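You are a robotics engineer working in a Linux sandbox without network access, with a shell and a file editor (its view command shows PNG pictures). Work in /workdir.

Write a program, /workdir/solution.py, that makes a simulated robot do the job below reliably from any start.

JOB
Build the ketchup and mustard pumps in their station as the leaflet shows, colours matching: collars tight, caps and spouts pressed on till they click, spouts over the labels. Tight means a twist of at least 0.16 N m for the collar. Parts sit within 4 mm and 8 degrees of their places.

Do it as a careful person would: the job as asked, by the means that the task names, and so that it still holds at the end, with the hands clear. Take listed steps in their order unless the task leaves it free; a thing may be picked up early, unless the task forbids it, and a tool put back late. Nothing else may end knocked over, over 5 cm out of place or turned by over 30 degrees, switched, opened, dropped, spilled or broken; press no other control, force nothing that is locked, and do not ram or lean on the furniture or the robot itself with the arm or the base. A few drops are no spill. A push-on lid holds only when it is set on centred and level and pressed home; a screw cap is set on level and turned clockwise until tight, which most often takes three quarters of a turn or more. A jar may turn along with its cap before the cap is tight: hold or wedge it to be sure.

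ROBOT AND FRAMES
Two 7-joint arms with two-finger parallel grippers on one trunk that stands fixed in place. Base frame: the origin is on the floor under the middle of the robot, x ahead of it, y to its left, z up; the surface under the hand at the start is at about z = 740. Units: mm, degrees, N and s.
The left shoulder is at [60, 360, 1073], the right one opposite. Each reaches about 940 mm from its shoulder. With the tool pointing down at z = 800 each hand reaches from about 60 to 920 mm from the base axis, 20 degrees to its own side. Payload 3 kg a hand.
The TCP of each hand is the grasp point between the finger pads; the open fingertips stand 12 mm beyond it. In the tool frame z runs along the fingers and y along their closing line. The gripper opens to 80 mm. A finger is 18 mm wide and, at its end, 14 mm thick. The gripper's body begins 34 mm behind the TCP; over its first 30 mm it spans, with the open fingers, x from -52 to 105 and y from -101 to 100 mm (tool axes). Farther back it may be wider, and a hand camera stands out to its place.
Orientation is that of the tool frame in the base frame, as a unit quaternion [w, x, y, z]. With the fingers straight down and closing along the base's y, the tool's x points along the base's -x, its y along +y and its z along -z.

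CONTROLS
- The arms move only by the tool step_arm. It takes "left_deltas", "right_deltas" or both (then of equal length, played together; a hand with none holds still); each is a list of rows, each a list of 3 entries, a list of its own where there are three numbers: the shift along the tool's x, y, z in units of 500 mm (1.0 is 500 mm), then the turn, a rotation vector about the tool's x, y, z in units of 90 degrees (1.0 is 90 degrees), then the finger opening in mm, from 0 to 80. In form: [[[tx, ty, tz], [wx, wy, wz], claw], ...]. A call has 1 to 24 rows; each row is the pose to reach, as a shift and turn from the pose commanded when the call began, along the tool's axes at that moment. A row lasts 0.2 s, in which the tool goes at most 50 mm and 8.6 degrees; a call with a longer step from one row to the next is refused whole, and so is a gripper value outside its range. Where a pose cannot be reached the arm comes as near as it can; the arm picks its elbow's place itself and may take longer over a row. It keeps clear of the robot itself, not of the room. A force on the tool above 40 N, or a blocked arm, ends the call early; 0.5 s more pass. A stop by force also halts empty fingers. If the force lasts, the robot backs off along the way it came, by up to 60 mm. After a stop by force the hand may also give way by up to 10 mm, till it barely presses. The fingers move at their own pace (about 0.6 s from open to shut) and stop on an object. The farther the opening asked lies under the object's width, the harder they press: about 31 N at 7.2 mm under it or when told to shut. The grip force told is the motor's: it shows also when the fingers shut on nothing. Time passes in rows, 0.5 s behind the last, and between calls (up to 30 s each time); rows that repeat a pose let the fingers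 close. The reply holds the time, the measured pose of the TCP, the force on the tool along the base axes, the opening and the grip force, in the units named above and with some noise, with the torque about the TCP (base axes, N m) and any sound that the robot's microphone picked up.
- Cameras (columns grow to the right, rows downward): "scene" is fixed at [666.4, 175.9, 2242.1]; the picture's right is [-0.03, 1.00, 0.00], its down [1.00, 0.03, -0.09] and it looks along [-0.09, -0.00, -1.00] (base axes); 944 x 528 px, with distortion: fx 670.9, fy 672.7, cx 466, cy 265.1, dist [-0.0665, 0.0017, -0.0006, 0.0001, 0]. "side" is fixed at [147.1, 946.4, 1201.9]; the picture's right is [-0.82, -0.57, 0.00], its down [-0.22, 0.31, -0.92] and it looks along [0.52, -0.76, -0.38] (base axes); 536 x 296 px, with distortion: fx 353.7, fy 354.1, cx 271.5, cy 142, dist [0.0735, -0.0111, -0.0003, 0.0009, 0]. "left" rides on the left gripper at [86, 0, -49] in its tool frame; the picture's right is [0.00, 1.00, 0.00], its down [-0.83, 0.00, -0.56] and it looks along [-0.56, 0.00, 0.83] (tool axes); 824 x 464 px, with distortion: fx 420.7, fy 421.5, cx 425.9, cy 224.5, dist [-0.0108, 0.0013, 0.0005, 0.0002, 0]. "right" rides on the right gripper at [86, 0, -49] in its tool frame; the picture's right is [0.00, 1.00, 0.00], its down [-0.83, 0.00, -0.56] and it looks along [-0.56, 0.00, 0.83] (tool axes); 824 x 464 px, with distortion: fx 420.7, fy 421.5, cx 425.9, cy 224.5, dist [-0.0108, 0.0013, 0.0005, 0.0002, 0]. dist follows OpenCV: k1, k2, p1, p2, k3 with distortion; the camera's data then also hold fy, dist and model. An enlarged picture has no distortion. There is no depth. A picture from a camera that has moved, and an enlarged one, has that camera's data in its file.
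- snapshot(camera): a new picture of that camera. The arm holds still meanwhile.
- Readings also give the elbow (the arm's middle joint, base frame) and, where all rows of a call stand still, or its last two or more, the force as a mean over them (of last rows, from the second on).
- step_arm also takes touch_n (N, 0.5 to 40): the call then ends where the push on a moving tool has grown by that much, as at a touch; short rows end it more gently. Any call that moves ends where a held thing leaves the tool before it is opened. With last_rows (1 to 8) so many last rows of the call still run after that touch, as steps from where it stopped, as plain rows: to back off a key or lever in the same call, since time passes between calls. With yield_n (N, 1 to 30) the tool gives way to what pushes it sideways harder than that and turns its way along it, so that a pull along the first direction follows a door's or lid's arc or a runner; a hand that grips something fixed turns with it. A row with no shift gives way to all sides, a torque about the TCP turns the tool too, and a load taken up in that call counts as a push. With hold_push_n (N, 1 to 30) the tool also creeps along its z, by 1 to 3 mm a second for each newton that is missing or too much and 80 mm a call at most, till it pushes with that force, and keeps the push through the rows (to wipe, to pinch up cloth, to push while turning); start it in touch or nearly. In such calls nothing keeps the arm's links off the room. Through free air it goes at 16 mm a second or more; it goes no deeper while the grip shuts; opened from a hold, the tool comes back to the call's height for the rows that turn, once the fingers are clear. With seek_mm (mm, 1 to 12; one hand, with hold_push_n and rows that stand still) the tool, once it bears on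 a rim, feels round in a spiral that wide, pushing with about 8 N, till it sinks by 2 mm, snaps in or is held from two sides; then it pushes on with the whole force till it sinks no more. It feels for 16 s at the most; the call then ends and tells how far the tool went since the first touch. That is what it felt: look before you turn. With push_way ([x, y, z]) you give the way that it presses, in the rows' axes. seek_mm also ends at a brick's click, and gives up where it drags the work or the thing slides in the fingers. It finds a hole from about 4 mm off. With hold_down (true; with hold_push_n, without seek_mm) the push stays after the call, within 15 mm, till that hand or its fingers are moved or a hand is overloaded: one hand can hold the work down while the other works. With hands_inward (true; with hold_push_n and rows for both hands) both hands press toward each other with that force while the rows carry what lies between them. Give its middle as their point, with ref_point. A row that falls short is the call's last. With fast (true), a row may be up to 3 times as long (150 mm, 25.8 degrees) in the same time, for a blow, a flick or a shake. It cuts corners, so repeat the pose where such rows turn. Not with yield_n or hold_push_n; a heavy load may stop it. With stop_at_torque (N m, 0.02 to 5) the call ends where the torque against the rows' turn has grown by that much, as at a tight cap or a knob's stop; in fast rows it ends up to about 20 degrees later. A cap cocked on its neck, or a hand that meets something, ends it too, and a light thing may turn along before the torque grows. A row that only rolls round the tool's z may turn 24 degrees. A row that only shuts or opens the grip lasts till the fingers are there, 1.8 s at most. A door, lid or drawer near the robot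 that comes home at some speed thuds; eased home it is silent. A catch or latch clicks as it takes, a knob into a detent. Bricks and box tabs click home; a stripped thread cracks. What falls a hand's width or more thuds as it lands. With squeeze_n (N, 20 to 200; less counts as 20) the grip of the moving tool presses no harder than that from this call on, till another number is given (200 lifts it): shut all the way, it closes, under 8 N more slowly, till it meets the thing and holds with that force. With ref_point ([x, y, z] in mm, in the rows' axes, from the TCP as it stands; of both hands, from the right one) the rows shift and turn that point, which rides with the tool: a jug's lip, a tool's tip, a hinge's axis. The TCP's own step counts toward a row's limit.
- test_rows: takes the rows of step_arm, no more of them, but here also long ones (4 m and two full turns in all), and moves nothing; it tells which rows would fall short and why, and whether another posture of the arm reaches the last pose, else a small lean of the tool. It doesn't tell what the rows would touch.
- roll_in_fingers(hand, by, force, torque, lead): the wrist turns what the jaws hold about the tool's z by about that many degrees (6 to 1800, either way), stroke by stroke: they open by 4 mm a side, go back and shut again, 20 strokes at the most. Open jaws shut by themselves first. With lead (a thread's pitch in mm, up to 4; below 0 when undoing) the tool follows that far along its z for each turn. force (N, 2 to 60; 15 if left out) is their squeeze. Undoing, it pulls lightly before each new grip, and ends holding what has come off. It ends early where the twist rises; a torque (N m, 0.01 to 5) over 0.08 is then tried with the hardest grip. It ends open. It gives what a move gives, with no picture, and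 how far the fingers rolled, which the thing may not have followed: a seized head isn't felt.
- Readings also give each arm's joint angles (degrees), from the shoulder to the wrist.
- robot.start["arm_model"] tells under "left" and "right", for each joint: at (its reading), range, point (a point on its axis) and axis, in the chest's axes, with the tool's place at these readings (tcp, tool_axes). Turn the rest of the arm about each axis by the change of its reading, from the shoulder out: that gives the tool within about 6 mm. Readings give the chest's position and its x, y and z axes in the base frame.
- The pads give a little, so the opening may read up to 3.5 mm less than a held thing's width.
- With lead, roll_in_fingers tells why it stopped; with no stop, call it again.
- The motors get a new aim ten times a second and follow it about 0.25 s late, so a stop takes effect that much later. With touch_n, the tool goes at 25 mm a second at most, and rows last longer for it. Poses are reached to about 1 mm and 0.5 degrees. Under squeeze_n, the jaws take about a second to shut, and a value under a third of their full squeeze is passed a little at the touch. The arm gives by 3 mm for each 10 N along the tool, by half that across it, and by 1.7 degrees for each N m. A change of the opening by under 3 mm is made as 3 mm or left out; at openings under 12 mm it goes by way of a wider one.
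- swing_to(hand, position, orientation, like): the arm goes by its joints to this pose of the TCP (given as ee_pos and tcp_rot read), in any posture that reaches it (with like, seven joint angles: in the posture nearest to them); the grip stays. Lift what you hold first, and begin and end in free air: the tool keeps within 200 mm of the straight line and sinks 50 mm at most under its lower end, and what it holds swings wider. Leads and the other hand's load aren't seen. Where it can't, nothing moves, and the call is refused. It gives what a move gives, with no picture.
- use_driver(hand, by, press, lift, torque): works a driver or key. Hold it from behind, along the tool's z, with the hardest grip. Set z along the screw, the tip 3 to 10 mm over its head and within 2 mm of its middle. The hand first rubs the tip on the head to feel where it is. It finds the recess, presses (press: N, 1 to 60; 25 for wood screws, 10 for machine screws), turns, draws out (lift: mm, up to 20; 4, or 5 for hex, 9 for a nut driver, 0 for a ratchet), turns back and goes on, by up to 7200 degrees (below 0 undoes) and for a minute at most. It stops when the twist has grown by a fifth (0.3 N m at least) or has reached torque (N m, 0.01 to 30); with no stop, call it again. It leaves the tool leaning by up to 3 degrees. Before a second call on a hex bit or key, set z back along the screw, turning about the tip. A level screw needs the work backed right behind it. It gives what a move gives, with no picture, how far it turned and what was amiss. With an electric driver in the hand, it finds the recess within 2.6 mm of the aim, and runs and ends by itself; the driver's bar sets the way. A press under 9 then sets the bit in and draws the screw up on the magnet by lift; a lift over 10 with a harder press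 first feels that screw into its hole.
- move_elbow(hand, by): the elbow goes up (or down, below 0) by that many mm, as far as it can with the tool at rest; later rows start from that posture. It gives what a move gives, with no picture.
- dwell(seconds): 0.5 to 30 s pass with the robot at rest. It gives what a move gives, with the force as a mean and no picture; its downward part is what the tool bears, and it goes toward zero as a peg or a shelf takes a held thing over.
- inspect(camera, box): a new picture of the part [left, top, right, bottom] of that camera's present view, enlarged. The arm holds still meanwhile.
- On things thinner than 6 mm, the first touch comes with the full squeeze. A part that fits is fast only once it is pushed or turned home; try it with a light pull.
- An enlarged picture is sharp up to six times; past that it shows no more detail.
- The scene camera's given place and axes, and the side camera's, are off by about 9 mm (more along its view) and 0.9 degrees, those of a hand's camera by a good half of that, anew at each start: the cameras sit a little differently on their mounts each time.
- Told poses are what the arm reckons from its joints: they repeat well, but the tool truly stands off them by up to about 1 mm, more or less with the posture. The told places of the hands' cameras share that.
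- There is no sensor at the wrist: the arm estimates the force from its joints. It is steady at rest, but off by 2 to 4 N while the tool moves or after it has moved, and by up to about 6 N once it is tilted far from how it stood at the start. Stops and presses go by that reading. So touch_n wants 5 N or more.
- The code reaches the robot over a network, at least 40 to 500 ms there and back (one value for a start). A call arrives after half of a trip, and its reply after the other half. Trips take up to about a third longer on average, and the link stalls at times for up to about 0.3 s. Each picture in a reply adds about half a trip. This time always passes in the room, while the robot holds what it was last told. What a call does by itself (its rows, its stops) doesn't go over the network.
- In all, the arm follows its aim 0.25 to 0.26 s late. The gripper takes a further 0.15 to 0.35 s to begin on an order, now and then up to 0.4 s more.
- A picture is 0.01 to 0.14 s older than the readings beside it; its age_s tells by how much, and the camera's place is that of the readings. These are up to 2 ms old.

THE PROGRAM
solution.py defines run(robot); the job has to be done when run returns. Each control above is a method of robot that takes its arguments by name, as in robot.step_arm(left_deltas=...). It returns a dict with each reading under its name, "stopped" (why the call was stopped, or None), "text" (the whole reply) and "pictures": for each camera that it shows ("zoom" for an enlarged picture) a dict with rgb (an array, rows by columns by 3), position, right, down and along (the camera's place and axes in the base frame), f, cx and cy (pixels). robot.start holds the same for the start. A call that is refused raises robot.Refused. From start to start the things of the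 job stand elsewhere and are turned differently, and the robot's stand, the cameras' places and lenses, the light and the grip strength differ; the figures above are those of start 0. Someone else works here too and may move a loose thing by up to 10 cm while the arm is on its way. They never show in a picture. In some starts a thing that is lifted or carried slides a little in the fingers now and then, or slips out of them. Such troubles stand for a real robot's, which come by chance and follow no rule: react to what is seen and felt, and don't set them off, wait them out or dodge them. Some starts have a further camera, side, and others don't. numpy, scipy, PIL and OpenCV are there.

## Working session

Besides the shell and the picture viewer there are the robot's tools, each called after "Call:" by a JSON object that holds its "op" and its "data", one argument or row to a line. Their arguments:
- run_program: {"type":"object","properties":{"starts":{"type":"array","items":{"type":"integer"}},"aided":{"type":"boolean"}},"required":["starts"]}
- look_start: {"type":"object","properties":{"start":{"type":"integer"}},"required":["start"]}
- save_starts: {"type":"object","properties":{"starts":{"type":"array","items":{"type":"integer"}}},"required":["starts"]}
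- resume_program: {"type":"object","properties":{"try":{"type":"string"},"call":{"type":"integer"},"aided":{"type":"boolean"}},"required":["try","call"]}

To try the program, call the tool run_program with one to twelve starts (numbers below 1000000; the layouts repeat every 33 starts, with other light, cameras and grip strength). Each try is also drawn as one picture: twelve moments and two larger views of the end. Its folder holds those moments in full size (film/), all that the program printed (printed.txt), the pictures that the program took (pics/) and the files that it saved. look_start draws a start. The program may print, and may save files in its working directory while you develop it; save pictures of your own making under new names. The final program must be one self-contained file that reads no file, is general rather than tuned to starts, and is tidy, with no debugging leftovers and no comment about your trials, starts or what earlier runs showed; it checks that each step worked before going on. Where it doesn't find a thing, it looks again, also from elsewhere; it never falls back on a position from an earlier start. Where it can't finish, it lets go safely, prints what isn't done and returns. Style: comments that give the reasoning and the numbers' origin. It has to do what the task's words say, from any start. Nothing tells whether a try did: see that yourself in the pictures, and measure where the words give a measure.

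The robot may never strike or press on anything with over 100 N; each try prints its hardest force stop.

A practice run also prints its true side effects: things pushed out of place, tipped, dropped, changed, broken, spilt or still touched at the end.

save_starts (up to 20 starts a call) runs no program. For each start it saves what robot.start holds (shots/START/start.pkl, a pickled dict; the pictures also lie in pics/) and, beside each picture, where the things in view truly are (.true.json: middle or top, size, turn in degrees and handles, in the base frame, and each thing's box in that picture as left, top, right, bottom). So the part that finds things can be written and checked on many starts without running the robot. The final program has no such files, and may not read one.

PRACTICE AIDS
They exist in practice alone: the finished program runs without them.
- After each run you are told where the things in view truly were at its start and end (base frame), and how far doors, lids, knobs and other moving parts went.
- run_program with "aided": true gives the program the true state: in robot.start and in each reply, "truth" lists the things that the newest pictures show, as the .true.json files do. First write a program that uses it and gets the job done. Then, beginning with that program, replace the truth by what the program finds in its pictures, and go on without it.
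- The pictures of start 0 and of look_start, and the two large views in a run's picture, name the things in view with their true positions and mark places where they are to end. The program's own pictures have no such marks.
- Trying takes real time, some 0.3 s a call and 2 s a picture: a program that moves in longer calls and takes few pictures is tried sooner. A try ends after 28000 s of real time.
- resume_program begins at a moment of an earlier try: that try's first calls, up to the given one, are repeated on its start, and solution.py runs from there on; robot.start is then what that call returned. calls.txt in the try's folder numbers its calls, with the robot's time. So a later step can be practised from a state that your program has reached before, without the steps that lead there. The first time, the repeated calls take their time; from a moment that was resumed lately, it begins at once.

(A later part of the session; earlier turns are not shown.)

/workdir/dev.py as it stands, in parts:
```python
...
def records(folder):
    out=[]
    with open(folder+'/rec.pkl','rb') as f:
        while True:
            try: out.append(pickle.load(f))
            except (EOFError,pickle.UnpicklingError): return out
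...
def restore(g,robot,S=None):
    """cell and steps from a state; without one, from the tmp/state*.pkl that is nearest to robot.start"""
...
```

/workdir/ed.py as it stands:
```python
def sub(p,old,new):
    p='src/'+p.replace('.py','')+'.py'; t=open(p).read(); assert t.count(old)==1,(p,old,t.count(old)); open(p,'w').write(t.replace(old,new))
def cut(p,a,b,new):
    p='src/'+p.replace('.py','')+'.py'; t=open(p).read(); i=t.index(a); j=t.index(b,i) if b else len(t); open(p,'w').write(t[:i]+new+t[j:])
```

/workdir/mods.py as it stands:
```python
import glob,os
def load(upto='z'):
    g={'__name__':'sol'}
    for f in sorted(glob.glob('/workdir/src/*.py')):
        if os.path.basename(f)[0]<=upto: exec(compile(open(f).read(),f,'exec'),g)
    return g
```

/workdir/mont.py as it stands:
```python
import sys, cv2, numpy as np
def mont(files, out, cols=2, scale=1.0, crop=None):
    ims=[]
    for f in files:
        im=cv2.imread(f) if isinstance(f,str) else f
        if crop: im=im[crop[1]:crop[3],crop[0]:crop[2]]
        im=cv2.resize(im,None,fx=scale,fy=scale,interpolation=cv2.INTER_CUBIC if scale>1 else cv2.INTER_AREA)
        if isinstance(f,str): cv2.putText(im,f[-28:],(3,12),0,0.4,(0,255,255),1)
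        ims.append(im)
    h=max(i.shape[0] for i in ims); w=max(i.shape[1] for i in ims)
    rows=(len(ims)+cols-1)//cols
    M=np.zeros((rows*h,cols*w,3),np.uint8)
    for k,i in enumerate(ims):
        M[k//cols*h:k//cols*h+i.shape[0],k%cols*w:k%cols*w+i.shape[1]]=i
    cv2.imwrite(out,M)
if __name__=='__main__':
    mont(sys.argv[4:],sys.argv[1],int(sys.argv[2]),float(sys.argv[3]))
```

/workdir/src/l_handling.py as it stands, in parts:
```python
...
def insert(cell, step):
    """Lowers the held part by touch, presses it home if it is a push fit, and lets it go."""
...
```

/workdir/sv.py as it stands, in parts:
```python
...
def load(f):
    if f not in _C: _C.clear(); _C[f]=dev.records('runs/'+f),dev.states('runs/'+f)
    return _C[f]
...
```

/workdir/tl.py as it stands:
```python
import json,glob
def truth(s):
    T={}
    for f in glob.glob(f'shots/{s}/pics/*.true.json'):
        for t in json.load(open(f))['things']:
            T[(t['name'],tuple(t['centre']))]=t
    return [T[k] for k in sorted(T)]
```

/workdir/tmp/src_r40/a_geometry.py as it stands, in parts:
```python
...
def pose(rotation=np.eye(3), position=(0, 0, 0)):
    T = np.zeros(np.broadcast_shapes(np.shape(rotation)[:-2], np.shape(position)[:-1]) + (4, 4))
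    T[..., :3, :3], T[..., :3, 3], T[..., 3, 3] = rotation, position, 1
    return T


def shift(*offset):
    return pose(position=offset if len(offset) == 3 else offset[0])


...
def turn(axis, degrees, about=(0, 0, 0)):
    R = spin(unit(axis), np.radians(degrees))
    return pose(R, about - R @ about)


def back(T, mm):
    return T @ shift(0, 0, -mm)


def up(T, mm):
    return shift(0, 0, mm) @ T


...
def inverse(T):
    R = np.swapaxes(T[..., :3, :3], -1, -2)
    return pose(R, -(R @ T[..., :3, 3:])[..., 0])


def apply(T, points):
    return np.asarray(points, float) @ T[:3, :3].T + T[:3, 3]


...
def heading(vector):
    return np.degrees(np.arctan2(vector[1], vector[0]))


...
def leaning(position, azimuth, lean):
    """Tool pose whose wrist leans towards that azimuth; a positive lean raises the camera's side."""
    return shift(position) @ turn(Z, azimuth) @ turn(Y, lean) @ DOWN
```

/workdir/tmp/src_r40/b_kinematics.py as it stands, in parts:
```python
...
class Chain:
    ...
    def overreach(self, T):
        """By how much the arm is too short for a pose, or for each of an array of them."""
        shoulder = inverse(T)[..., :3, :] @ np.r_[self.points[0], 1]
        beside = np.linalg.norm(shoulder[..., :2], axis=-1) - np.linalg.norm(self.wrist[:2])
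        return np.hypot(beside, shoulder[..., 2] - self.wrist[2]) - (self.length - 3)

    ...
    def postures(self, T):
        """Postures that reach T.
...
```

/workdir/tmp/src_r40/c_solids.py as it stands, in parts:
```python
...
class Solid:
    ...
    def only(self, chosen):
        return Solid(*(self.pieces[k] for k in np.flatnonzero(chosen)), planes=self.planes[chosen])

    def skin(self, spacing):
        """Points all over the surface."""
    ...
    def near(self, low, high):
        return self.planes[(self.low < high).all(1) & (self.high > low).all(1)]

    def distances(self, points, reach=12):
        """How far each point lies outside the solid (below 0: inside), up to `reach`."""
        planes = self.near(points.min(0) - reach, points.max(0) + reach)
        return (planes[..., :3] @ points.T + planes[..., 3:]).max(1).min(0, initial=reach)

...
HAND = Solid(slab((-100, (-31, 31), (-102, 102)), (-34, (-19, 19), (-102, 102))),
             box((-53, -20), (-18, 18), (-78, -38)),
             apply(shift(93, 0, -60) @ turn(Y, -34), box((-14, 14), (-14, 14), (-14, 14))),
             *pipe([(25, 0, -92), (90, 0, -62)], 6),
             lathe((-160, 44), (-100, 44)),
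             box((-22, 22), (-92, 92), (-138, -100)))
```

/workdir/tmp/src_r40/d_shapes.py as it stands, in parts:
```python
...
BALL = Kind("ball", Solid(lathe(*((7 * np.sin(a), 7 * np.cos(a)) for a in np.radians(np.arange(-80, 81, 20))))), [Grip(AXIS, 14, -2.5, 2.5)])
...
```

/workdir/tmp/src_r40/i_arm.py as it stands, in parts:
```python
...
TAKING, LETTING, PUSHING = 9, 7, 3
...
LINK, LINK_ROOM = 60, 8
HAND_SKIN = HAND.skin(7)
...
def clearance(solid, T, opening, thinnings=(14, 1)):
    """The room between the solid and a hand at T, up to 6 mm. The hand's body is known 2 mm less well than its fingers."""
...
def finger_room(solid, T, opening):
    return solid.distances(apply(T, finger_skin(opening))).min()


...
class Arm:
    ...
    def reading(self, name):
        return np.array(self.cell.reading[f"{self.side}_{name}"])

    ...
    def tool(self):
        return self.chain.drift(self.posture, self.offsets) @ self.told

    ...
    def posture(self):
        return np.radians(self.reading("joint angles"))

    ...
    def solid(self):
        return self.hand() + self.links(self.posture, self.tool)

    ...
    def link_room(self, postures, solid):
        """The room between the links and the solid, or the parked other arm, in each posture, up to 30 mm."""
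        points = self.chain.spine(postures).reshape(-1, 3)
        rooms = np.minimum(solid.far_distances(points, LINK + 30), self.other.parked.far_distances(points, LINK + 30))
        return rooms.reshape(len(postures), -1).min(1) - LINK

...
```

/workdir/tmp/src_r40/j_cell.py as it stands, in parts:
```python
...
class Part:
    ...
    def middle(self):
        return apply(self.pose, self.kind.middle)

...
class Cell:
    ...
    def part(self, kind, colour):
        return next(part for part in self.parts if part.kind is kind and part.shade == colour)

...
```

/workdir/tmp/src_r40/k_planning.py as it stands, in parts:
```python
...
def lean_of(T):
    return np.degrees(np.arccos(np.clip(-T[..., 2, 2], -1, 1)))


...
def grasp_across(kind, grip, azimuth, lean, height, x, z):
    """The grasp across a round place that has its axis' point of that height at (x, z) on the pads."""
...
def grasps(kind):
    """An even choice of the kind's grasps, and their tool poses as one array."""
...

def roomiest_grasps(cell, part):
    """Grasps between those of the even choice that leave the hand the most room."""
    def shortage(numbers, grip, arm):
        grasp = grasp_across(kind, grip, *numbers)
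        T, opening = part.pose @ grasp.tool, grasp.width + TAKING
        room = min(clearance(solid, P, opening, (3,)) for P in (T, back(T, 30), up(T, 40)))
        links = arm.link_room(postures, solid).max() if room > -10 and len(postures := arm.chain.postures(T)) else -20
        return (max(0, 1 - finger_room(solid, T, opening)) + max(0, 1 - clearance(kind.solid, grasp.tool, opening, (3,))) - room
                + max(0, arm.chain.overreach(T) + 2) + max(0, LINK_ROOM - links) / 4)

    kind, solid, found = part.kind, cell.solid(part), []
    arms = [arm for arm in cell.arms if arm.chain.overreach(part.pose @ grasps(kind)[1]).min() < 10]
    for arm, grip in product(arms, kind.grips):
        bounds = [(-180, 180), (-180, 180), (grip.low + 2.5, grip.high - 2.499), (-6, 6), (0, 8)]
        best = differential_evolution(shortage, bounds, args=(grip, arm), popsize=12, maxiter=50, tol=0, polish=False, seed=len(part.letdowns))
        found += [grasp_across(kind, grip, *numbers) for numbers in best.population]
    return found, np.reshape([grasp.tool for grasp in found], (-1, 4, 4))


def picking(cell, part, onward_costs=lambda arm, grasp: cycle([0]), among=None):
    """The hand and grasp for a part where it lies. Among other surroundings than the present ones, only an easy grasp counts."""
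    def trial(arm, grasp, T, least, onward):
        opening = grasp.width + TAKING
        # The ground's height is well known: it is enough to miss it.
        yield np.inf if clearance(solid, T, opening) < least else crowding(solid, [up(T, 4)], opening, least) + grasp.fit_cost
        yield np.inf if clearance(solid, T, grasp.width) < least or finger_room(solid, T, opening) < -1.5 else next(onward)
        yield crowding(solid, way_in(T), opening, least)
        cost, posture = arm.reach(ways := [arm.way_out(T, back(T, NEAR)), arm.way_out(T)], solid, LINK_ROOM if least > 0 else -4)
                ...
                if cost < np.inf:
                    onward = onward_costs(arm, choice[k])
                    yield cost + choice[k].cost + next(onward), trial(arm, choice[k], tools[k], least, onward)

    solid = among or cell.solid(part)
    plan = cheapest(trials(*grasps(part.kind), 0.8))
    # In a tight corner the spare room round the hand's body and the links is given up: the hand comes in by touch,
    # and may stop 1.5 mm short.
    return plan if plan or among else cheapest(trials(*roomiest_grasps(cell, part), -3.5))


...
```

View /workdir/tmp/m.png

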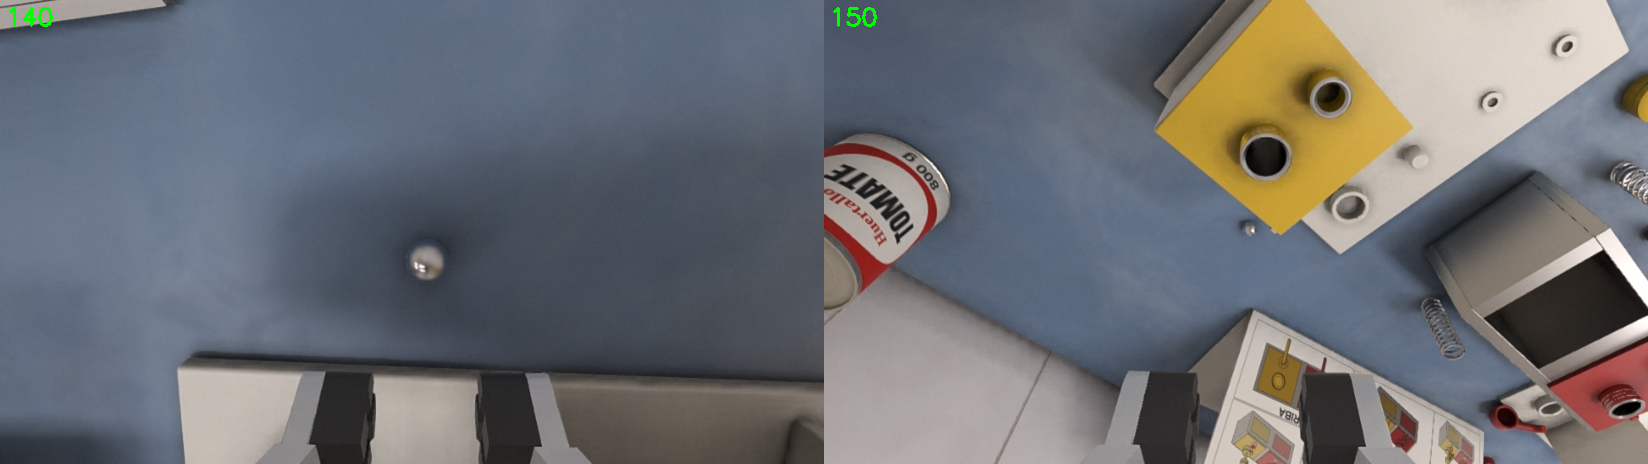

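```bash
cd /workdir && cat src/b_kinematics.py | sed -n 1,124p; sed -n '/^HAND/,$p' src/c_solids.py; W=165 tmp/lg.sh 040 189 694 701 all; cat > tmp/s58.py <<'E'
import sys; sys.path.insert(0,'.')
from sv import *
rec,S=load('040_start189')
for k in 141,162,183,697:
    cell,steps=dev.restore(G,None,dict(S[k],start=rec[0][2])); a=cell.arms[1]; sol=cell.solid(); T=a.tool
    P=apply(T,HAND_SKIN); d=sol.distances(P,40); i=d.argmin(); print(k,T[:3,3],'hand',d[i].round(1),HAND_SKIN[i],P[i],'links',a.link_room(a.posture[None],sol), a.reading('elbow'))
print([l for l in rec[697][2]['text'].splitlines() if 'joints' in l or 'reach' in l])
print(rec[0][2]['arm_model']['right'])
E
python tmp/s58.py | cut -c1-700
```

```text
# ----------------------------------------------------------------------------------------------
# Arm kinematics, from the model that the robot gives. Joint angles are radians here.
# ----------------------------------------------------------------------------------------------

# The forearm's middle line, from the wrist along the fifth and the sixth joint's axis: it bends aside round the wrist.
FOREARM = np.array([(-384, 0), (-290, 0), (-200, 25), (-130, 65), (-65, 70), (0, 70), (0, 0)])


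def swept_angle(axis, a, b):
    """The turn about the axis that brings a towards b."""
    return np.arctan2(np.cross(a, b) @ axis, np.sum(a * b, -1) - (a @ axis) * (b @ axis))


def turns_for(axis, vector, onto, value):
    """Both turns of the vector about the axis after which its part along `onto` has that value."""
    fixed = (vector @ axis) * (axis @ onto)
    a, b = vector @ onto - fixed, np.cross(axis, vector) @ onto
    with np.errstate(invalid="ignore", divide="ignore"):
        spread = np.arccos((value - fixed) / np.hypot(a, b))
    return np.arctan2(b, a) + np.stack([spread, -spread])


def rotated(R, v):
    return (R @ v[..., None])[..., 0]


class Chain:
    def __init__(self, start, side):
        model = start["arm_model"][side]
        chest = pose(np.array(start["chest axes"]).T, start["chest position"])
        self.zero = np.radians(model["at"])
        self.low, self.high = np.radians(model["range"]).T
        self.points = apply(chest, model["point"])
        self.axes = unit(np.array(model["axis"]) @ chest[:3, :3].T)
        self.tool = chest @ pose(Rotation.from_matrix(np.array(model["tool_axes"]).T).as_matrix(), model["tcp"])
        self.wrist = apply(inverse(self.tool), self.points[4])
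        self.length = np.linalg.norm(np.diff(self.points[[0, 3, 4]], axis=0), axis=1).sum()
        # The arms are each other's mirror images, which reverses their axes.
        self.handedness = np.sign((self.points[4] - self.points[3]) @ self.axes[4])

    def forward(self, q):
        """Tool pose, and each joint's point and axis, for one posture or an array of them."""
        T, points, axes = pose(position=np.zeros(q.shape[:-1] + (3,))), [], []
        for i, (point, axis) in enumerate(zip(self.points, self.axes)):
            points.append(T[..., :3, :3] @ point + T[..., :3, 3])
            axes.append(T[..., :3, :3] @ axis)
            R = spin(axis, q[..., i] - self.zero[i])
            T = T @ pose(R, point - R @ point)
        return T @ self.tool, np.stack(points, -2), np.stack(axes, -2)

    def drift(self, q, offsets):
        """The motion from the told to the true tool pose, if the joints' zeros are off by these milliradians."""
        return self.forward(q + offsets / 1000)[0] @ inverse(self.forward(q)[0])

    def spine(self, q):
        """Points inside the links, from the elbow to the last joint's housing, for one posture or an array of them."""
        T, points, axes = self.forward(q)
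        forearm = points[..., 4:5, :] + self.handedness * FOREARM @ axes[..., 4:6, :]
        return np.concatenate([points[..., 3:4, :], forearm, (T[..., :3, 3] + self.wrist[2] * T[..., :3, 2])[..., None, :]], -2)

    def overreach(self, T):
        """By how much the arm is too short for a pose, or for each of an array of them."""
        shoulder = inverse(T)[..., :3, :] @ np.r_[self.points[0], 1]
        beside = np.linalg.norm(shoulder[..., :2], axis=-1) - np.linalg.norm(self.wrist[:2])
        return np.hypot(beside, shoulder[..., 2] - self.wrist[2]) - (self.length - 3)

    def room(self, q):
        """Degrees left to the nearest joint limit."""
        return np.degrees(np.minimum(q - self.low, self.high - q).min(-1))

    def postures(self, T):
        """Postures that reach T.

        With the last joint chosen the rest is closed form: the shoulder-to-wrist distance gives the
        elbow, the shoulder's place as seen from the hand gives the wrist, and what is left of the
        rotation gives the three shoulder joints.
        """
        axes, shoulder, elbow, wrist, flange = self.axes, *self.points[[0, 3, 4, 6]]
        motion = T @ inverse(self.tool)
        t7 = np.arange(self.low[6], self.high[6], np.radians(3)) - self.zero[6]
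        seen = spin(axes[6], t7) @ (apply(inverse(motion), shoulder) - flange) + flange - wrist
        fore, upper = wrist - elbow, shoulder - elbow
        t4 = turns_for(axes[3], fore, upper, (fore @ fore + upper @ upper - np.sum(seen ** 2, -1)) / 2)
        t4 = np.fmax(*np.radians(wrap(np.degrees(t4 + self.zero[3])))) - self.zero[3]
        unbent = spin(axes[3], -t4) @ upper - fore
        t6 = turns_for(axes[5], seen, axes[4], unbent @ axes[4])
        t5 = swept_angle(axes[4], rotated(spin(axes[5], t6), seen), unbent)
        outer = spin(axes[3], t4) @ spin(axes[4], t5) @ spin(axes[5], t6) @ spin(axes[6], t7)
        inner = motion[:3, :3] @ np.swapaxes(outer, -1, -2)
        t2 = turns_for(axes[1], axes[2], axes[0], inner @ axes[2] @ axes[0])
        t1 = swept_angle(axes[0], spin(axes[1], t2) @ axes[2], inner @ axes[2])
        t3 = swept_angle(axes[2], axes[1], rotated(spin(axes[1], -t2) @ spin(axes[0], -t1), inner @ axes[1]))
        q = np.stack(np.broadcast_arrays(t1, t2, t3, t4, t5, t6, t7), -1).reshape(-1, 7) + self.zero
        q = q[np.isfinite(q).all(1)]
        q = (q - self.low) % (2 * np.pi) + self.low
        # Keep to the family of postures with the upper arm ahead of the trunk and the wrist unflipped:
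        # between these the joints have short ways.
        return q[(self.room(q) > 4) & (np.abs(q[:, [0, 2, 4]]) < np.radians([115, 115, 135])).all(1)]

    def strain(self, q):
        """Grows with a swung-out elbow, a twisted forearm, a stretched arm and joints near their ends. It grows with
        a straight wrist, too: there the arm is soft, and may flip into postures from which it finds no way out."""
        degrees = np.degrees(q)
        near_end = np.maximum(0, 1 - np.degrees(np.minimum(q - self.low, self.high - q)) / 25)
        stretched, straight = np.maximum(0, 1 - (degrees[..., 3] - 27) / 30), np.clip(1 - degrees[..., 5] / 35, 0, 1)
        return np.sum((degrees[..., [0, 2, 4]] / [110, 110, 130]) ** 2, -1) + 3 * np.sum(near_end ** 2, -1) + 2 * stretched ** 2 + 6 * straight ** 2

    def follow(self, q, way):
        """The postures on straight lines through these poses; none if the joints can't go there with room to spare."""
        postures = []
        for T in (T for A, B in pairwise(way) for T in between(A, B, 60, 20)):
            for _ in range(12):
                F, points, axes = self.forward(q)
                # 300 mm weigh as much as one radian.
                error = np.r_[(T[:3, 3] - F[:3, 3]) / 300, rotation_vector(T @ inverse(F))]
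                if np.linalg.norm(error) < 1e-3:
                    break
                J = np.vstack([np.cross(axes, F[:3, 3] - points).T / 300, axes.T])
                q = q + J.T @ np.linalg.solve(J @ J.T + 1e-3 * np.eye(6), error)
            # At 27 degrees the elbow is stretched out.
            if np.linalg.norm(error) > 2e-3 or self.room(q) < 4 or q[3] < np.radians(32):
                return []
            postures.append(q)
        return postures
HAND = Solid(slab((-100, (-31, 31), (-102, 102)), (-34, (-19, 19), (-102, 102))),
             box((-53, -20), (-18, 18), (-78, -38)),
             apply(shift(93, 0, -60) @ turn(Y, -34), box((-14, 14), (-14, 14), (-14, 14))),
             *pipe([(25, 0, -92), (90, 0, -62)], 6),
             lathe((-160, 44), (-100, 44)),
             box((-22, 22), (-92, 92), (-138, -100)))
[694 1287s] PICK steel ball right cost 14.3 lean 25 rel 25 [-0.  -0.3  8.8] 14 -3.5
[695 1320s] left swing_to [ 339.2  400.  1120.1] F [ 0.4  1.3 -0.7] M [ -9. -11.   8.] gap 20.5 
[696 1324s] right swing_to [ 806.6 -125.4 1040. ] F [-1.   0.2  1.6] M [-7. -4. 20.] gap 48.9 
[697 1326s] right [ 853.3 -108.8  811.1] F [ 0.7 -0.8 10. ] M [-28.  24.  16.] gap 23.0 
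[699 1327s] confirm steel ball [ 877.4 -111.8  747. ] 0.53 moved [1.  0.1 0.5] ERR [ 0.3 -0.3  0.2] tilt 0/0
[700 1329s] right [ 853.3 -108.5  810.9] F [-0.4  0.4  2.4] M [-11.  -3.  14.] gap 23.0 STOP 1 (right hand): touch
[700 1329s] PRINT yellow pump's outlet ball: the right hand got no hold of the steel ball
[701 1330s] right [ 819.1 -105.4  882.9] F [-0.6  0.8  1.7] M [-17.  12.   6.] gap 23.0 
141 [ 875.  -110.8  763.5] hand -1.8 [-29.8 102.  -93.4] [ 814.9 -215.   837.9] links [18.9] [ 364.  -241.2 1056.9]
162 [ 873.8 -112.4  763.8] hand -1.1 [-29.8  27.2 -93.4] [ 813.2 -145.6  838.6] links [10.7] [ 374.9 -272.1 1066.9]
183 [ 874.  -111.7  769.2] hand -1.7 [ 27.4 -27.2 -80.2] [ 821.4 -143.3  833.8] links [16.9] [ 378.1 -284.9 1062. ]
697 [ 853.3 -108.8  811.1] hand 0.0 [-11.4  34.  -34. ] [ 824.9 -140.   836.9] links [30.] [ 369.1 -278.  1139.1]
["right joints allow a turn about the tool's z of: [290.0, -80.0]"]
{'at': [32.24, -14.12, 9.35, 132.27, 2.57, 61.72, 40.07], 'range': [[-164.0, 164.0], [-99.0, 99.0], [-164.0, 164.0], [6.0, 174.0], [-164.0, 164.0], [-33.0, 179.0], [-209.0, 119.0]], 'point': [[60.0, -360.0, 0.0], [60.0, -360.0, 0.0], [-5.2, -401.1, 306.5], [54.4, -347.7, 326.3], [340.6, -101.9, 216.8], [340.6, -101.9, 216.8], [407.9, -45.3, 109.7]], 'axis': [[0.0, 0.0, 1.0], [-0.5334, 0.8459, 0.0], [-0.2063, -0.1301, 0.9698], [-0.6596, 0.7506, -0.0396], [0.6736, 0.5669, -0.4742], [-0.644, 0.765, -0.0001], [-0.0003, -0.0004, -1.0]], 'slides': [False, False, False, False, False, False, False], 'tcp': [407.9, -45.4, 9.7], 'tool_axes': [[-1.0, -0.0004, 0.0003], [-0.0004, 1.0, -0.0004], [-0.0003,
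```

```bash
cd /workdir && cat > tmp/s59.py <<'E'
import sys; sys.path.insert(0,'.')
from sv import *
rec,S=load('040_start189')
cell,steps=dev.restore(G,None,dict(S[694],start=rec[0][2])); a=cell.arms[1]
b=[p for p in cell.parts if p.kind is BALL and not p.built and p.pose is not None][0]; print(b.middle)
sol=cell.solid(b)
for az in list(range(-40,41,10))+list(range(140,221,10)):
    for lean in np.arange(0,40,0.5):
        l=-lean if abs(az)<90 else lean
        T=leaning(b.middle,az,l)@shift(0,0,-8.5)
        if a.chain.overreach(T)<0 and len(q:=a.chain.postures(T)) and q[:,3].max()>np.radians(32):
            print(az,lean,'q4',np.degrees(q[:,3].max()).round(),'over',a.chain.overreach(T).round(1),'room',[round(clearance(sol,P,23,(1,))+2,1) for P in (T,back(T,25),back(T,55),up(T,25),up(T,55))],'finger',round(finger_room(sol,T,23),1)); break
E
python tmp/s59.py | sed 's/np.float64//g'; grep -E "hemmed|detour" runs/040_start189/log.txt runs/039_start156/log.txt runs/038_start123/log.txt | cut -c1-150; grep -E "PICK.* -3.5$" runs/0{36,38,39,40}*/log.txt | cut -c6-120 | grep -v "ball right" | head -40
```

```text
[ 876.3 -111.6  747. ]
-30 32.0 q4 38.0 over -0.4 room [(-5.0), (-2.3), (-2.5), (-2.4), (-2.4)] finger -0.7
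-20 25.0 q4 37.0 over -0.1 room [(-3.4), (-1.9), (-2.3), (-1.7), (1.0)] finger 0.0
-10 22.0 q4 39.0 over -0.8 room [(-2.2), (-2.5), (-2.4), (-2.2), (7.7)] finger 0.4
0 20.0 q4 38.0 over -0.4 room [(0.6), (0.6), (0.6), (2.1), (8.0)] finger 0.6
10 19.0 q4 38.0 over -0.1 room [(-2.4), (-2.5), (-2.4), (-2.4), (-2.4)] finger 0.8
20 19.0 q4 38.0 over -0.5 room [(-2.4), (-2.4), (-2.2), (-2.4), (-2.1)] finger 0.8
30 19.5 q4 38.0 over -0.3 room [(-2.3), (1.9), (5.0), (-0.0), (1.5)] finger 0.7
40 21.0 q4 38.0 over -0.5 room [(-2.5), (0.6), (2.7), (4.4), (8.0)] finger 0.5
150 32.0 q4 38.0 over -0.4 room [(-2.4), (-2.3), (-2.5), (-2.4), (-2.4)] finger -0.7
160 25.0 q4 37.0 over -0.1 room [(-2.3), (-1.9), (-2.3), (-1.7), (1.0)] finger 0.0
170 22.0 q4 39.0 over -0.8 room [(-2.2), (-2.5), (-2.4), (-2.2), (7.7)] finger 0.4
180 20.0 q4 38.0 over -0.4 room [(0.6), (0.6), (0.6), (2.1), (8.0)] finger 0.6
190 19.0 q4 37.0 over -0.1 room [(-2.5), (-2.5), (-2.3), (-2.5), (-1.0)] finger 0.8
200 19.0 q4 38.0 over -0.5 room [(-2.5), (-2.5), (-2.3), (-2.5), (-0.3)] finger 0.8
210 19.5 q4 38.0 over -0.3 room [(-2.5), (-2.4), (-1.9), (-2.5), (-2.0)] finger 0.7
220 21.0 q4 37.0 over -0.5 room [(-2.5), (-2.2), (-2.2), (-2.5), (-1.9)] finger 0.5
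runs/040_start189/log.txt:[81 104s] hemmed steel ball [ 875.7 -111.6  747. ] inf inf
runs/040_start189/log.txt:[81 104s] hemmed red cap [933.6 474.1 751.6] inf inf
runs/040_start189/log.txt:[81 104s] hemmed yellow spout [ 762.1 -100.1  763.8] inf 2.5
runs/039_start156/log.txt:[81 130s] hemmed steel ball [ 877.  -113.6  747. ] inf 12.2
runs/039_start156/log.txt:[81 130s] hemmed red cap [936.4 472.3 751.9] inf inf
runs/039_start156/log.txt:[81 130s] hemmed yellow spout [ 763.1 -101.5  764.4] inf 5.7
runs/038_start123/log.txt:[81 115s] hemmed steel ball [ 876.3 -111.6  747. ] inf inf
runs/038_start123/log.txt:[81 115s] hemmed red cap [933.9 474.2 751. ] inf inf
runs/038_start123/log.txt:[81 115s] hemmed yellow spout [ 762.5 -100.1  763.8] inf 3.7
036_start39/log.txt:[103 195s] PICK steel ball left cost 2.0 lean 3 rel 3 [ 3.1 -0.1  7.8] 14 -3.5
036_start64/log.txt:[81 108s] PICK steel ball left cost 2.8 lean 12 rel 12 [-4.3 -0.1  8.3] 14 -3.5
038_start123/log.txt:[81 115s] PICK yellow spout left cost 3.7 lean 24 rel 66 [ 7.  -0.4 20.7] 30 -3.5
038_start123/log.txt:[213 440s] PICK red cap left cost 4.2 lean 34 rel 34 [ 4.4  4.3 20.9] 36 -3.5
039_start156/log.txt:[102 202s] PICK yellow spout left cost 5.7 lean 27 rel 66 [ 7.3 -0.7 20. ] 30 -3.5
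039_start156/log.txt:[157 350s] PICK red cap left cost 4.8 lean 34 rel 34 [ 0.2 -8.  19.7] 36 -3.5
040_start171/log.txt:[546 1258s] PICK steel ball left cost 1.9 lean 3 rel 3 [ 1.2 -0.   7.9] 14 -3.5
040_start186/log.txt:[80 123s] PICK red collar left cost 0.5 lean 7 rel 21 [-0.3 -0.8 18.9] 42 -3.5
040_start189/log.txt:[81 104s] PICK yellow spout right cost 2.5 lean 23 rel 67 [ 6.7 -0.2 21.4] 30 -3.5
040_start189/log.txt:[199 394s] PICK red cap left cost 3.9 lean 32 rel 32 [-2.5 -8.6 19.3] 36 -3.5
```

```bash
cd /workdir && cat > tmp/q4.py <<'E'
import sys; sys.path.insert(0,'.')
import dev,glob,numpy as np
out=[]
for f in sorted(glob.glob('runs/040_start*'))+['runs/039_start156','runs/038_start123','runs/038_start119','runs/038_start128']:
    rec=dev.records(f)
    q=[(r[h+'_joint angles'][3],k,n,h) for k,(n,kw,r) in enumerate(rec) if not isinstance(r,str) and 'left_joint angles' in r for h in('left','right')]
    print(f,min(q), sum('out of reach' in r.get('text','') for n,kw,r in rec if not isinstance(r,str)))
E
python tmp/q4.py; cat > tmp/s60.py <<'E'
import sys; sys.path.insert(0,'.')
from sv import *
rec,S=load('040_start189')
k=int(sys.argv[1])
cell,steps=dev.restore(G,None,dict(S[k],start=rec[0][2])); a=cell.arms[1]
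b=[p for p in cell.parts if p.kind is BALL and not p.built and p.pose is not None and p.middle[0]>850][0]
sol=cell.solid(b); near=sol.only((sol.high[:,2]>800)&(sol.low[:,0]<900)&(sol.low[:,1]<0)&(sol.high[:,1]>-260)&(sol.low[:,0]>600)).skin(2); near=near[np.linalg.norm(near-b.middle,axis=1)<220]
for n in range(4):
    b.letdowns=[np.zeros(3)]*n; t=time.time(); p=picking(cell,b)
    if not p: print(n,None,time.time()-t); continue
    T=b.pose@p.grasp.tool
    print(k,n,'cost',round(p.cost,1),'lean',round(lean_of(T),1),'az',round(heading(T[:,1])),'over',a.chain.overreach(T).round(1),'z',T[2,3].round(1),'true room',[HAND.distances(apply(inverse(P),near)).min().round(1) for P in (T,back(T,25),back(T,55))],'finger',round(finger_room(sol,T,23),1),round(time.time()-t))
E
python tmp/s60.py 157 | sed 's/np.float64//g' & python tmp/s60.py 694 | sed 's/np.float64//g'; wait
```

```text
runs/040_start168 (38.7, 341, 'step_arm', 'right') 0
runs/040_start170 (41.6, 542, 'dwell', 'right') 0
runs/040_start171 (34.6, 461, 'step_arm', 'right') 0
runs/040_start175 (49.3, 170, 'step_arm', 'left') 0
runs/040_start177 (44.2, 570, 'dwell', 'right') 0
runs/040_start179 (35.6, 361, 'step_arm', 'left') 0
runs/040_start181 (42.7, 339, 'step_arm', 'left') 7
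runs/040_start186 (38.4, 711, 'swing_to', 'left') 0
runs/040_start189 (35.8, 205, 'step_arm', 'left') 0
runs/040_start194 (31.4, 168, 'swing_to', 'right') 0
runs/039_start156 (31.8, 269, 'dwell', 'left') 0
runs/038_start123 (36.7, 218, 'step_arm', 'left') 0
runs/038_start119 (36.5, 147, 'step_arm', 'right') 0
runs/038_start128 (43.7, 273, 'swing_to', 'left') 0
694 0 cost 7.3 lean 22.1 az 90 over -2.5 z 755.5 true room [(-9.8), (-8.5), (-3.2)] finger 1.0 16
1 None 13.06685209274292
694 2 cost 7.4 lean 22.5 az 90 over -3.4 z 755.6 true room [(-10.5), (-9.2), (-3.9)] finger 1.0 18
694 3 cost 9.9 lean 25.5 az -96 over -6.1 z 755.8 true room [(-15.1), (-16.8), (-6.8)] finger 1.1 14
157 0 cost 12.4 lean 23.0 az -83 over -4.8 z 756.3 true room [(-7.6), (-7.7), (-2.4)] finger 1.7 20
157 1 cost 12.2 lean 22.7 az -84 over -4.5 z 756.0 true room [(-7.8), (-8.2), (-2.9)] finger 1.4 17
157 2 cost 12.0 lean 22.8 az 92 over -2.3 z 756.4 true room [(-8.3), (-8.2), (-2.8)] finger 1.9 19
157 3 cost 12.3 lean 22.7 az -83 over -3.5 z 755.9 true room [(-7.2), (-6.9), (-1.6)] finger 1.4 19
```

```bash
cd /workdir && cat > tmp/s59.py <<'E'
import sys; sys.path.insert(0,'.')
from sv import *
rec,S=load('040_start189')
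def sk(sol,c):
    out=[]
    for i in range(len(sol.pieces)):
        s=sol.only(np.arange(len(sol.pieces))==i)
        if s.high[0,2]>750 and s.distances(c[None],230)[0]<230 and s.high[0,2]<1500:
            P=s.skin(2); out.append((i,P[np.linalg.norm(P-c,axis=1)<240]))
    return [(i,P) for i,P in out if len(P)]
def true(K,T):
    d=[(HAND.distances(apply(inverse(T),P)).min(),i) for i,P in K]; m=min(d); return f'{m[0]:.1f}@{m[1]}'
for k in 141,142,162,183,697:
    cell,steps=dev.restore(G,None,dict(S[k],start=rec[0][2])); a=cell.arms[1]; K=sk(cell.solid(),np.array([876,-112,790.])); print(k,a.tool[:3,3],true(K,a.tool))
cell,steps=dev.restore(G,None,dict(S[694],start=rec[0][2])); a=cell.arms[1]
b=[p for p in cell.parts if p.kind is BALL and not p.built and p.pose is not None][0]; print(b.middle)
sol=cell.solid(b); K=sk(sol,b.middle+40*Z)
for az in list(range(-10,61,10))+list(range(170,241,10)):
  for roll in (0,6):
    for lean in np.arange(0,40,0.5):
        l=-lean if abs(az)<90 else lean
        T=leaning(b.middle,az,l)@turn(X,roll*(1 if abs(az)<90 else -1))@shift(0,0,-8.5)
        if a.chain.overreach(T)<0 and len(q:=a.chain.postures(T)):
            print(az,roll,lean,T[:3,2]*100,[true(K,P) for P in (T,back(T,25),back(T,55),up(T,25))],'finger',round(finger_room(sol,T,23),1)); break
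E
python tmp/s59.py | sed 's/np.float64//g'
```

```text
141 [ 875.  -110.8  763.5] -10.9@30
142 [ 877.3 -112.3  759.8] -9.4@30
162 [ 873.8 -112.4  763.8] -10.4@30
183 [ 874.  -111.7  769.2] -6.7@30
697 [ 853.3 -108.8  811.1] -2.5@10
[ 876.3 -111.6  747. ]
-10 0 22.0 [ 36.9  -6.5 -92.7] ['-16.1@10', '-16.9@10', '-5.2@10', '-8.0@10'] finger 0.4
-10 6 26.5 [ 41.9 -18.  -89. ] ['-21.7@10', '-23.6@10', '-5.3@10', '-13.3@10'] finger -2.5
0 0 20.0 [ 34.2   0.  -94. ] ['-10.1@10', '-7.7@10', '-2.3@10', '0.4@10'] finger 0.6
0 6 22.5 [ 38.1 -10.5 -91.9] ['-13.4@10', '-11.6@10', '-3.0@10', '-2.5@10'] finger -2.1
10 0 19.0 [ 32.1   5.7 -94.6] ['-6.4@10', '-7.4@10', '-8.8@10', '-6.4@10'] finger 0.8
10 6 20.5 [ 36.1  -4.2 -93.2] ['-8.0@10', '-4.6@10', '0.8@10', '-0.5@10'] finger -1.9
20 0 19.0 [ 30.6  11.1 -94.6] ['-10.7@10', '-8.7@10', '-6.6@10', '-10.7@10'] finger 0.8
20 6 19.0 [ 34.    1.3 -94. ] ['-12.1@10', '-12.2@10', '-12.5@10', '-12.0@10'] finger -1.7
30 0 19.5 [ 28.9  16.7 -94.3] ['-5.3@10', '-0.4@10', '4.9@10', '-0.3@10'] finger 0.7
30 6 18.0 [ 31.8   6.3 -94.6] ['-5.7@10', '-5.8@10', '-1.7@10', '-5.3@10'] finger -1.6
40 0 21.0 [ 27.5  23.  -93.4] ['-6.6@10', '-4.2@10', '1.2@10', '4.3@10'] finger 0.5
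40 6 18.0 [ 30.3  11.7 -94.6] ['-5.4@10', '1.3@10', '6.7@10', '2.4@10'] finger -1.6
50 0 23.5 [ 25.6  30.5 -91.7] ['-11.3@10', '-11.2@10', '-5.8@10', '-1.8@10'] finger 0.2
50 6 19.0 [ 28.8  18.1 -94. ] ['-5.8@10', '-3.2@10', '2.2@10', '4.5@10'] finger -1.7
60 0 28.5 [ 23.9  41.3 -87.9] ['-18.4@10', '-23.8@10', '-10.5@10', '-12.7@10'] finger -0.4
60 6 21.0 [ 26.9  25.6 -92.8] ['-11.2@10', '-10.9@10', '-5.5@10', '-2.4@10'] finger -2.0
170 0 22.0 [ 36.9  -6.5 -92.7] ['-16.1@10', '-16.9@10', '-5.2@10', '-8.0@10'] finger 0.4
170 6 26.5 [ 41.9 -18.  -89. ] ['-21.7@10', '-23.6@10', '-5.3@10', '-13.3@10'] finger -2.5
180 0 20.0 [ 34.2  -0.  -94. ] ['-10.1@10', '-7.7@10', '-2.3@10', '0.4@10'] finger 0.6
180 6 22.5 [ 38.1 -10.5 -91.9] ['-13.4@10', '-11.6@10', '-3.0@10', '-2.5@10'] finger -2.1
190 0 19.0 [ 32.1   5.7 -94.6] ['-5.8@10', '-3.5@10', '-3.8@10', '-2.4@10'] finger 0.8
190 6 20.5 [ 36.1  -4.2 -93.2] ['-8.0@10', '-4.6@10', '0.8@10', '3.7@10'] finger -1.9
200 0 19.0 [ 30.6  11.1 -94.6] ['-10.9@10', '-13.0@10', '-8.8@10', '-10.9@10'] finger 0.8
200 6 19.0 [ 34.    1.3 -94. ] ['-5.3@10', '-5.4@10', '-5.5@10', '-5.2@10'] finger -1.7
210 0 19.5 [ 28.9  16.7 -94.3] ['-15.6@10', '-16.2@10', '-9.4@10', '-15.4@10'] finger 0.7
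210 6 18.0 [ 31.8   6.3 -94.6] ['-12.5@10', '-13.7@10', '-8.0@10', '-12.6@10'] finger -1.6
220 0 21.0 [ 27.5  23.  -93.4] ['-10.6@10', '-10.6@10', '-5.9@10', '-10.6@10'] finger 0.5
220 6 18.0 [ 30.3  11.7 -94.6] ['-14.3@10', '-16.4@10', '-8.8@10', '-14.2@10'] finger -1.6
230 0 28.5 [ 30.7  36.6 -87.9] ['-15.4@10', '-20.3@10', '-10.2@10', '-9.2@10'] finger -0.4
230 6 19.0 [ 28.8  18.1 -94. ] ['-8.2@10', '-10.0@10', '-5.6@10', '-8.3@10'] finger -1.7
240 0 28.5 [ 23.9  41.3 -87.9] ['-18.4@10', '-23.8@10', '-10.5@10', '-12.7@10'] finger -0.4
240 6 22.0 [ 27.7  27.  -92.2] ['-11.9@10', '-12.7@10', '-7.3@10', '-3.8@10'] finger -2.1
```

```bash
cd /workdir && sed -n '/^class Solid/,/^def /p' src/c_solids.py | head -75 && python - <<'E'
from ed import *
cut('k_planning','def roomiest_grasps','def picking','''def roomiest_grasps(cell, part):
    """Grasps between those of the even choice that leave the hand the most room. What they lack in room adds to their cost."""
    def shortage(numbers, grip, arm):
        grasp = grasp_across(kind, grip, *numbers)
        T, opening = part.pose @ grasp.tool, grasp.width + TAKING
        # The hand's skin is too coarse to tell how deep the corner of a thin fin would poke in.
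        room = min(min(clearance(solid, P, opening, (3,)), HAND.distances(apply(inverse(P), corners)).min() - 2)
                   for P in (T, back(T, 30), up(T, 40)))
        links = arm.link_room(postures, solid).max() if room > -15 and len(postures := arm.chain.postures(T)) else -20
        return (max(0, 1 - finger_room(solid, T, opening)) + max(0, 1 - clearance(kind.solid, grasp.tool, opening, (3,))) - room
                + 2 * max(0, arm.chain.overreach(T) + 1) + max(0, LINK_ROOM - links) / 4)

    kind, solid, found = part.kind, cell.solid(part), []
    corners = np.vstack([piece.reshape(-1, 3) for piece in solid.pieces])
    corners = corners[np.argsort(np.linalg.norm(corners - part.middle - 70 * Z, axis=1))[:400]]
    arms = [arm for arm in cell.arms if arm.chain.overreach(part.pose @ grasps(kind)[1]).min() < 10]
    for arm, grip in product(arms, kind.grips):
        bounds = [(-180, 180), (-180, 180), (grip.low + 2.5, grip.high - 2.499), (-6, 6), (0, 8)]
        best = differential_evolution(shortage, bounds, args=(grip, arm), popsize=12, maxiter=50, tol=0, polish=False, seed=len(part.letdowns))
        for numbers, lack in zip(best.population, best.population_energies):
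            found.append(grasp_across(kind, grip, *numbers))
            found[-1].cost += max(0, lack) / 2
    return found, np.reshape([grasp.tool for grasp in found], (-1, 4, 4))


''')
sub('k_planning','roomiest_grasps(cell, part), -3.5))','roomiest_grasps(cell, part), -4.6))')
E
python tmp/s60.py 157 | sed 's/np.float64//g' & python tmp/s60.py 694 | sed 's/np.float64//g'; wait
```

```text
class Solid:
    def __init__(self, *pieces, planes=None, shades=""):
        self.pieces, self.shades = pieces, np.broadcast_to(shades, len(pieces))
        self.planes = np.array([bounding_planes(p) for p in pieces]).reshape(-1, 18, 4) if planes is None else planes
        self.low = np.array([p.min((0, 1)) for p in pieces]).reshape(-1, 3)
        self.high = np.array([p.max((0, 1)) for p in pieces]).reshape(-1, 3)

    def at(self, T, shade=None):
        return Solid(*(apply(T, p) for p in self.pieces), planes=self.planes @ inverse(T), shades=shade or self.shades)

    def __add__(self, other):
        return Solid(*self.pieces, *other.pieces, planes=np.r_[self.planes, other.planes], shades=np.r_[self.shades, other.shades])

    def only(self, chosen):
        return Solid(*(self.pieces[k] for k in np.flatnonzero(chosen)), planes=self.planes[chosen])

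    def skin(self, spacing):
        """Points all over the surface."""
        points = []
        for piece in self.pieces:
            ends = piece[[0, -1]].mean(1, keepdims=True) + 0 * piece[:1]
            rings = np.concatenate([ends[:1], piece, ends[1:]])
            for a, b in zip(rings, rings[1:]):
                for t in np.linspace(0, 1, int(np.linalg.norm(b - a, axis=1).max() / spacing) + 2):
                    ring = a + t * (b - a)
                    edges = zip(ring, np.roll(ring, 1, 0)) if len(ring) == 4 else [[*ring, ring[0]]]
                    points += [evenly(np.array(edge), spacing) for edge in edges]
        points = np.vstack(points)
        # Where points crowd, the outermost one of each small cell is enough.
        points = points[np.argsort(-np.linalg.norm(points - points.mean(0), axis=1))]
        return points[np.unique(np.round(points / (0.7 * spacing)), axis=0, return_index=True)[1]]

    def near(self, low, high):
        return self.planes[(self.low < high).all(1) & (self.high > low).all(1)]

    def distances(self, points, reach=12):
        """How far each point lies outside the solid (below 0: inside), up to `reach`."""
        planes = self.near(points.min(0) - reach, points.max(0) + reach)
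        return (planes[..., :3] @ points.T + planes[..., 3:]).max(1).min(0, initial=reach)

    def far_distances(self, points, reach):
        """The same for points well outside, where the way round a piece's rim is the longer one."""
        planes = self.near(points.min(0) - reach, points.max(0) + reach)
        heights = np.maximum(planes[..., :3] @ points.T + planes[..., 3:], 0)
        return np.hypot(heights[:, :-2].max(1), heights[:, -2:].max(1)).min(0, initial=reach)

    def hides(self, eye, points, slack=0.0):
        """Whether the line of sight to each point passes through a piece that is grown by `slack`."""
        planes = self.near(np.minimum(points.min(0), eye) - slack, np.maximum(points.max(0), eye) + slack)
        start = (planes[..., :3] @ eye + planes[..., 3] - slack)[..., None]
        rate = planes[..., :3] @ (points - eye).T + 1e-9
        crossing = -start / rate
        enters, leaves = np.where(rate < 0, crossing, 0).max(1), np.where(rate > 0, crossing, 1).min(1)
        return (np.maximum(enters, 0) < np.minimum(leaves, 1)).any(0)


@lru_cache(64)
def fingers(opening):
694 0 cost 13.2 lean 23.0 az 123 over -1.9 z 755.7 true room [(-5.6), (-1.6), (3.7)] finger 1.1 16
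694 1 cost 13.2 lean 23.1 az 123 over -2.1 z 755.7 true room [(-5.5), (-1.8), (3.5)] finger 1.1 17
694 2 cost 13.4 lean 23.0 az 122 over -2.4 z 755.7 true room [(-5.3), (-2.0), (3.3)] finger 1.1 16
694 3 cost 15.3 lean 22.8 az 120 over -1.8 z 755.5 true room [(-5.6), (-1.1), (4.3)] finger 1.0 17
157 0 cost 17.8 lean 22.6 az 115 over -2.8 z 755.6 true room [(-6.5), (-5.4), (-11.9)] finger 1.1 20
157 1 cost 17.8 lean 22.5 az 115 over -2.8 z 755.6 true room [(-6.5), (-5.5), (-11.9)] finger 1.0 21
157 2 cost 17.1 lean 22.3 az -77 over -2.4 z 755.5 true room [(-5.6), (-6.9), (-8.9)] finger 1.0 19
157 3 cost 16.9 lean 22.2 az -77 over -2.3 z 755.4 true room [(-5.6), (-6.6), (-8.6)] finger 0.9 15
```

```bash
cd /workdir && sed -i 's/round(time.time()-t))$/round(time.time()-t),"at",(lambda Q:Q[HAND.distances(Q).argmin()])(apply(inverse(T),near)),"cam",T[:3,0]*100)/; s/for n in range(4)/for n in range(2)/' tmp/s60.py && (python tmp/s60.py 157 | sed 's/np.float64//g' & python tmp/s60.py 694 | sed 's/np.float64//g'; wait); cat > tmp/s61.py <<'E'
import sys; sys.path.insert(0,'.')
from sv import *
for f,ks in ('040_start189',(141,142,162,183,697)),('039_start156',(86,206,227)),('038_start123',(143,164,185,186)):
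  rec,S=load(f)
  for k in ks:
    cell,steps=dev.restore(G,None,dict(S[k],start=rec[0][2])); a=cell.arms[1]; sol=cell.solid(); T=a.tool
    near=sol.only((sol.high[:,2]>800)&(sol.low[:,0]<900)&(sol.low[:,1]<0)&(sol.high[:,1]>-260)&(sol.low[:,0]>600)).skin(2); near=near[np.linalg.norm(near-T[:3,3],axis=1)<200]
    Q=apply(inverse(T),near); d=HAND.distances(Q); i=d.argmin(); print(f,k,T[:3,3],d[i].round(1),Q[i],near[i],rec[k][2]['stopped'] is not None)
E
python tmp/s61.py
```

```text
694 0 cost 13.2 lean 23.0 az 123 over -1.9 z 755.7 true room [(-5.6), (-1.6), (3.7)] finger 1.1 18 at [ 31.7  -0.3 -88.9] cam [-77.4 -49.8 -39.1]
694 1 cost 13.2 lean 23.1 az 123 over -2.1 z 755.7 true room [(-5.5), (-1.8), (3.5)] finger 1.1 18 at [ 31.5  -0.4 -88.9] cam [-77.4 -49.7 -39.2]
157 0 cost 17.8 lean 22.6 az 115 over -2.8 z 755.6 true room [(-6.5), (-5.4), (-11.9)] finger 1.1 22 at [  37.1   -6.3 -106.5] cam [-83.3 -39.7 -38.4]
157 1 cost 17.8 lean 22.5 az 115 over -2.8 z 755.6 true room [(-6.5), (-5.5), (-11.9)] finger 1.0 21 at [  37.    -6.4 -106.5] cam [-83.4 -39.7 -38.3]
040_start189 141 [ 875.  -110.8  763.5] -10.9 [-17.8  26.2 -88.7] [ 825.2 -138.8  838.3] True
040_start189 142 [ 877.3 -112.3  759.8] -9.4 [-19.7  24.6 -90.5] [ 825.2 -138.8  835.7] True
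040_start189 162 [ 873.8 -112.4  763.8] -10.4 [-18.3  21.6 -88.3] [ 825.2 -138.8  838.3] True
040_start189 183 [ 874.  -111.7  769.2] -6.7 [ 21.3 -23.1 -84.2] [ 825.2 -138.8  839.7] True
040_start189 697 [ 853.3 -108.8  811.1] -2.5 [-16.4  34.9 -36.5] [ 819.2 -140.3  837. ] False
039_start156 86 [ 875.4 -113.5  763.8] -10.0 [-18.9  23.2 -89.7] [ 826.3 -140.2  840.1] True
039_start156 206 [ 858.2 -112.2  804.9] -4.7 [ 15.6 -33.6 -41.4] [ 827. -145.  837.] True
039_start156 227 [ 877.6 -113.   755.2] -8.4 [-20.7  21.8 -90.3] [ 827.  -140.   831.1] False
038_start123 143 [ 869.7 -112.9  773.1] -9.6 [ 17.5 -21.3 -79.3] [ 825.8 -138.7  839.9] True
038_start123 164 [ 872.7 -112.1  770.3] -8.4 [ 19.4 -21.6 -83.2] [ 825.8 -138.7  839.9] True
038_start123 185 [ 875.9 -112.2  761.1] -8.8 [-20.3  21.2 -90.3] [ 825.8 -138.7  837.2] True
038_start123 186 [ 877.7 -111.6  757.8] -7.4 [-22.1  22.4 -92.5] [ 825. -140.  835.] False
```

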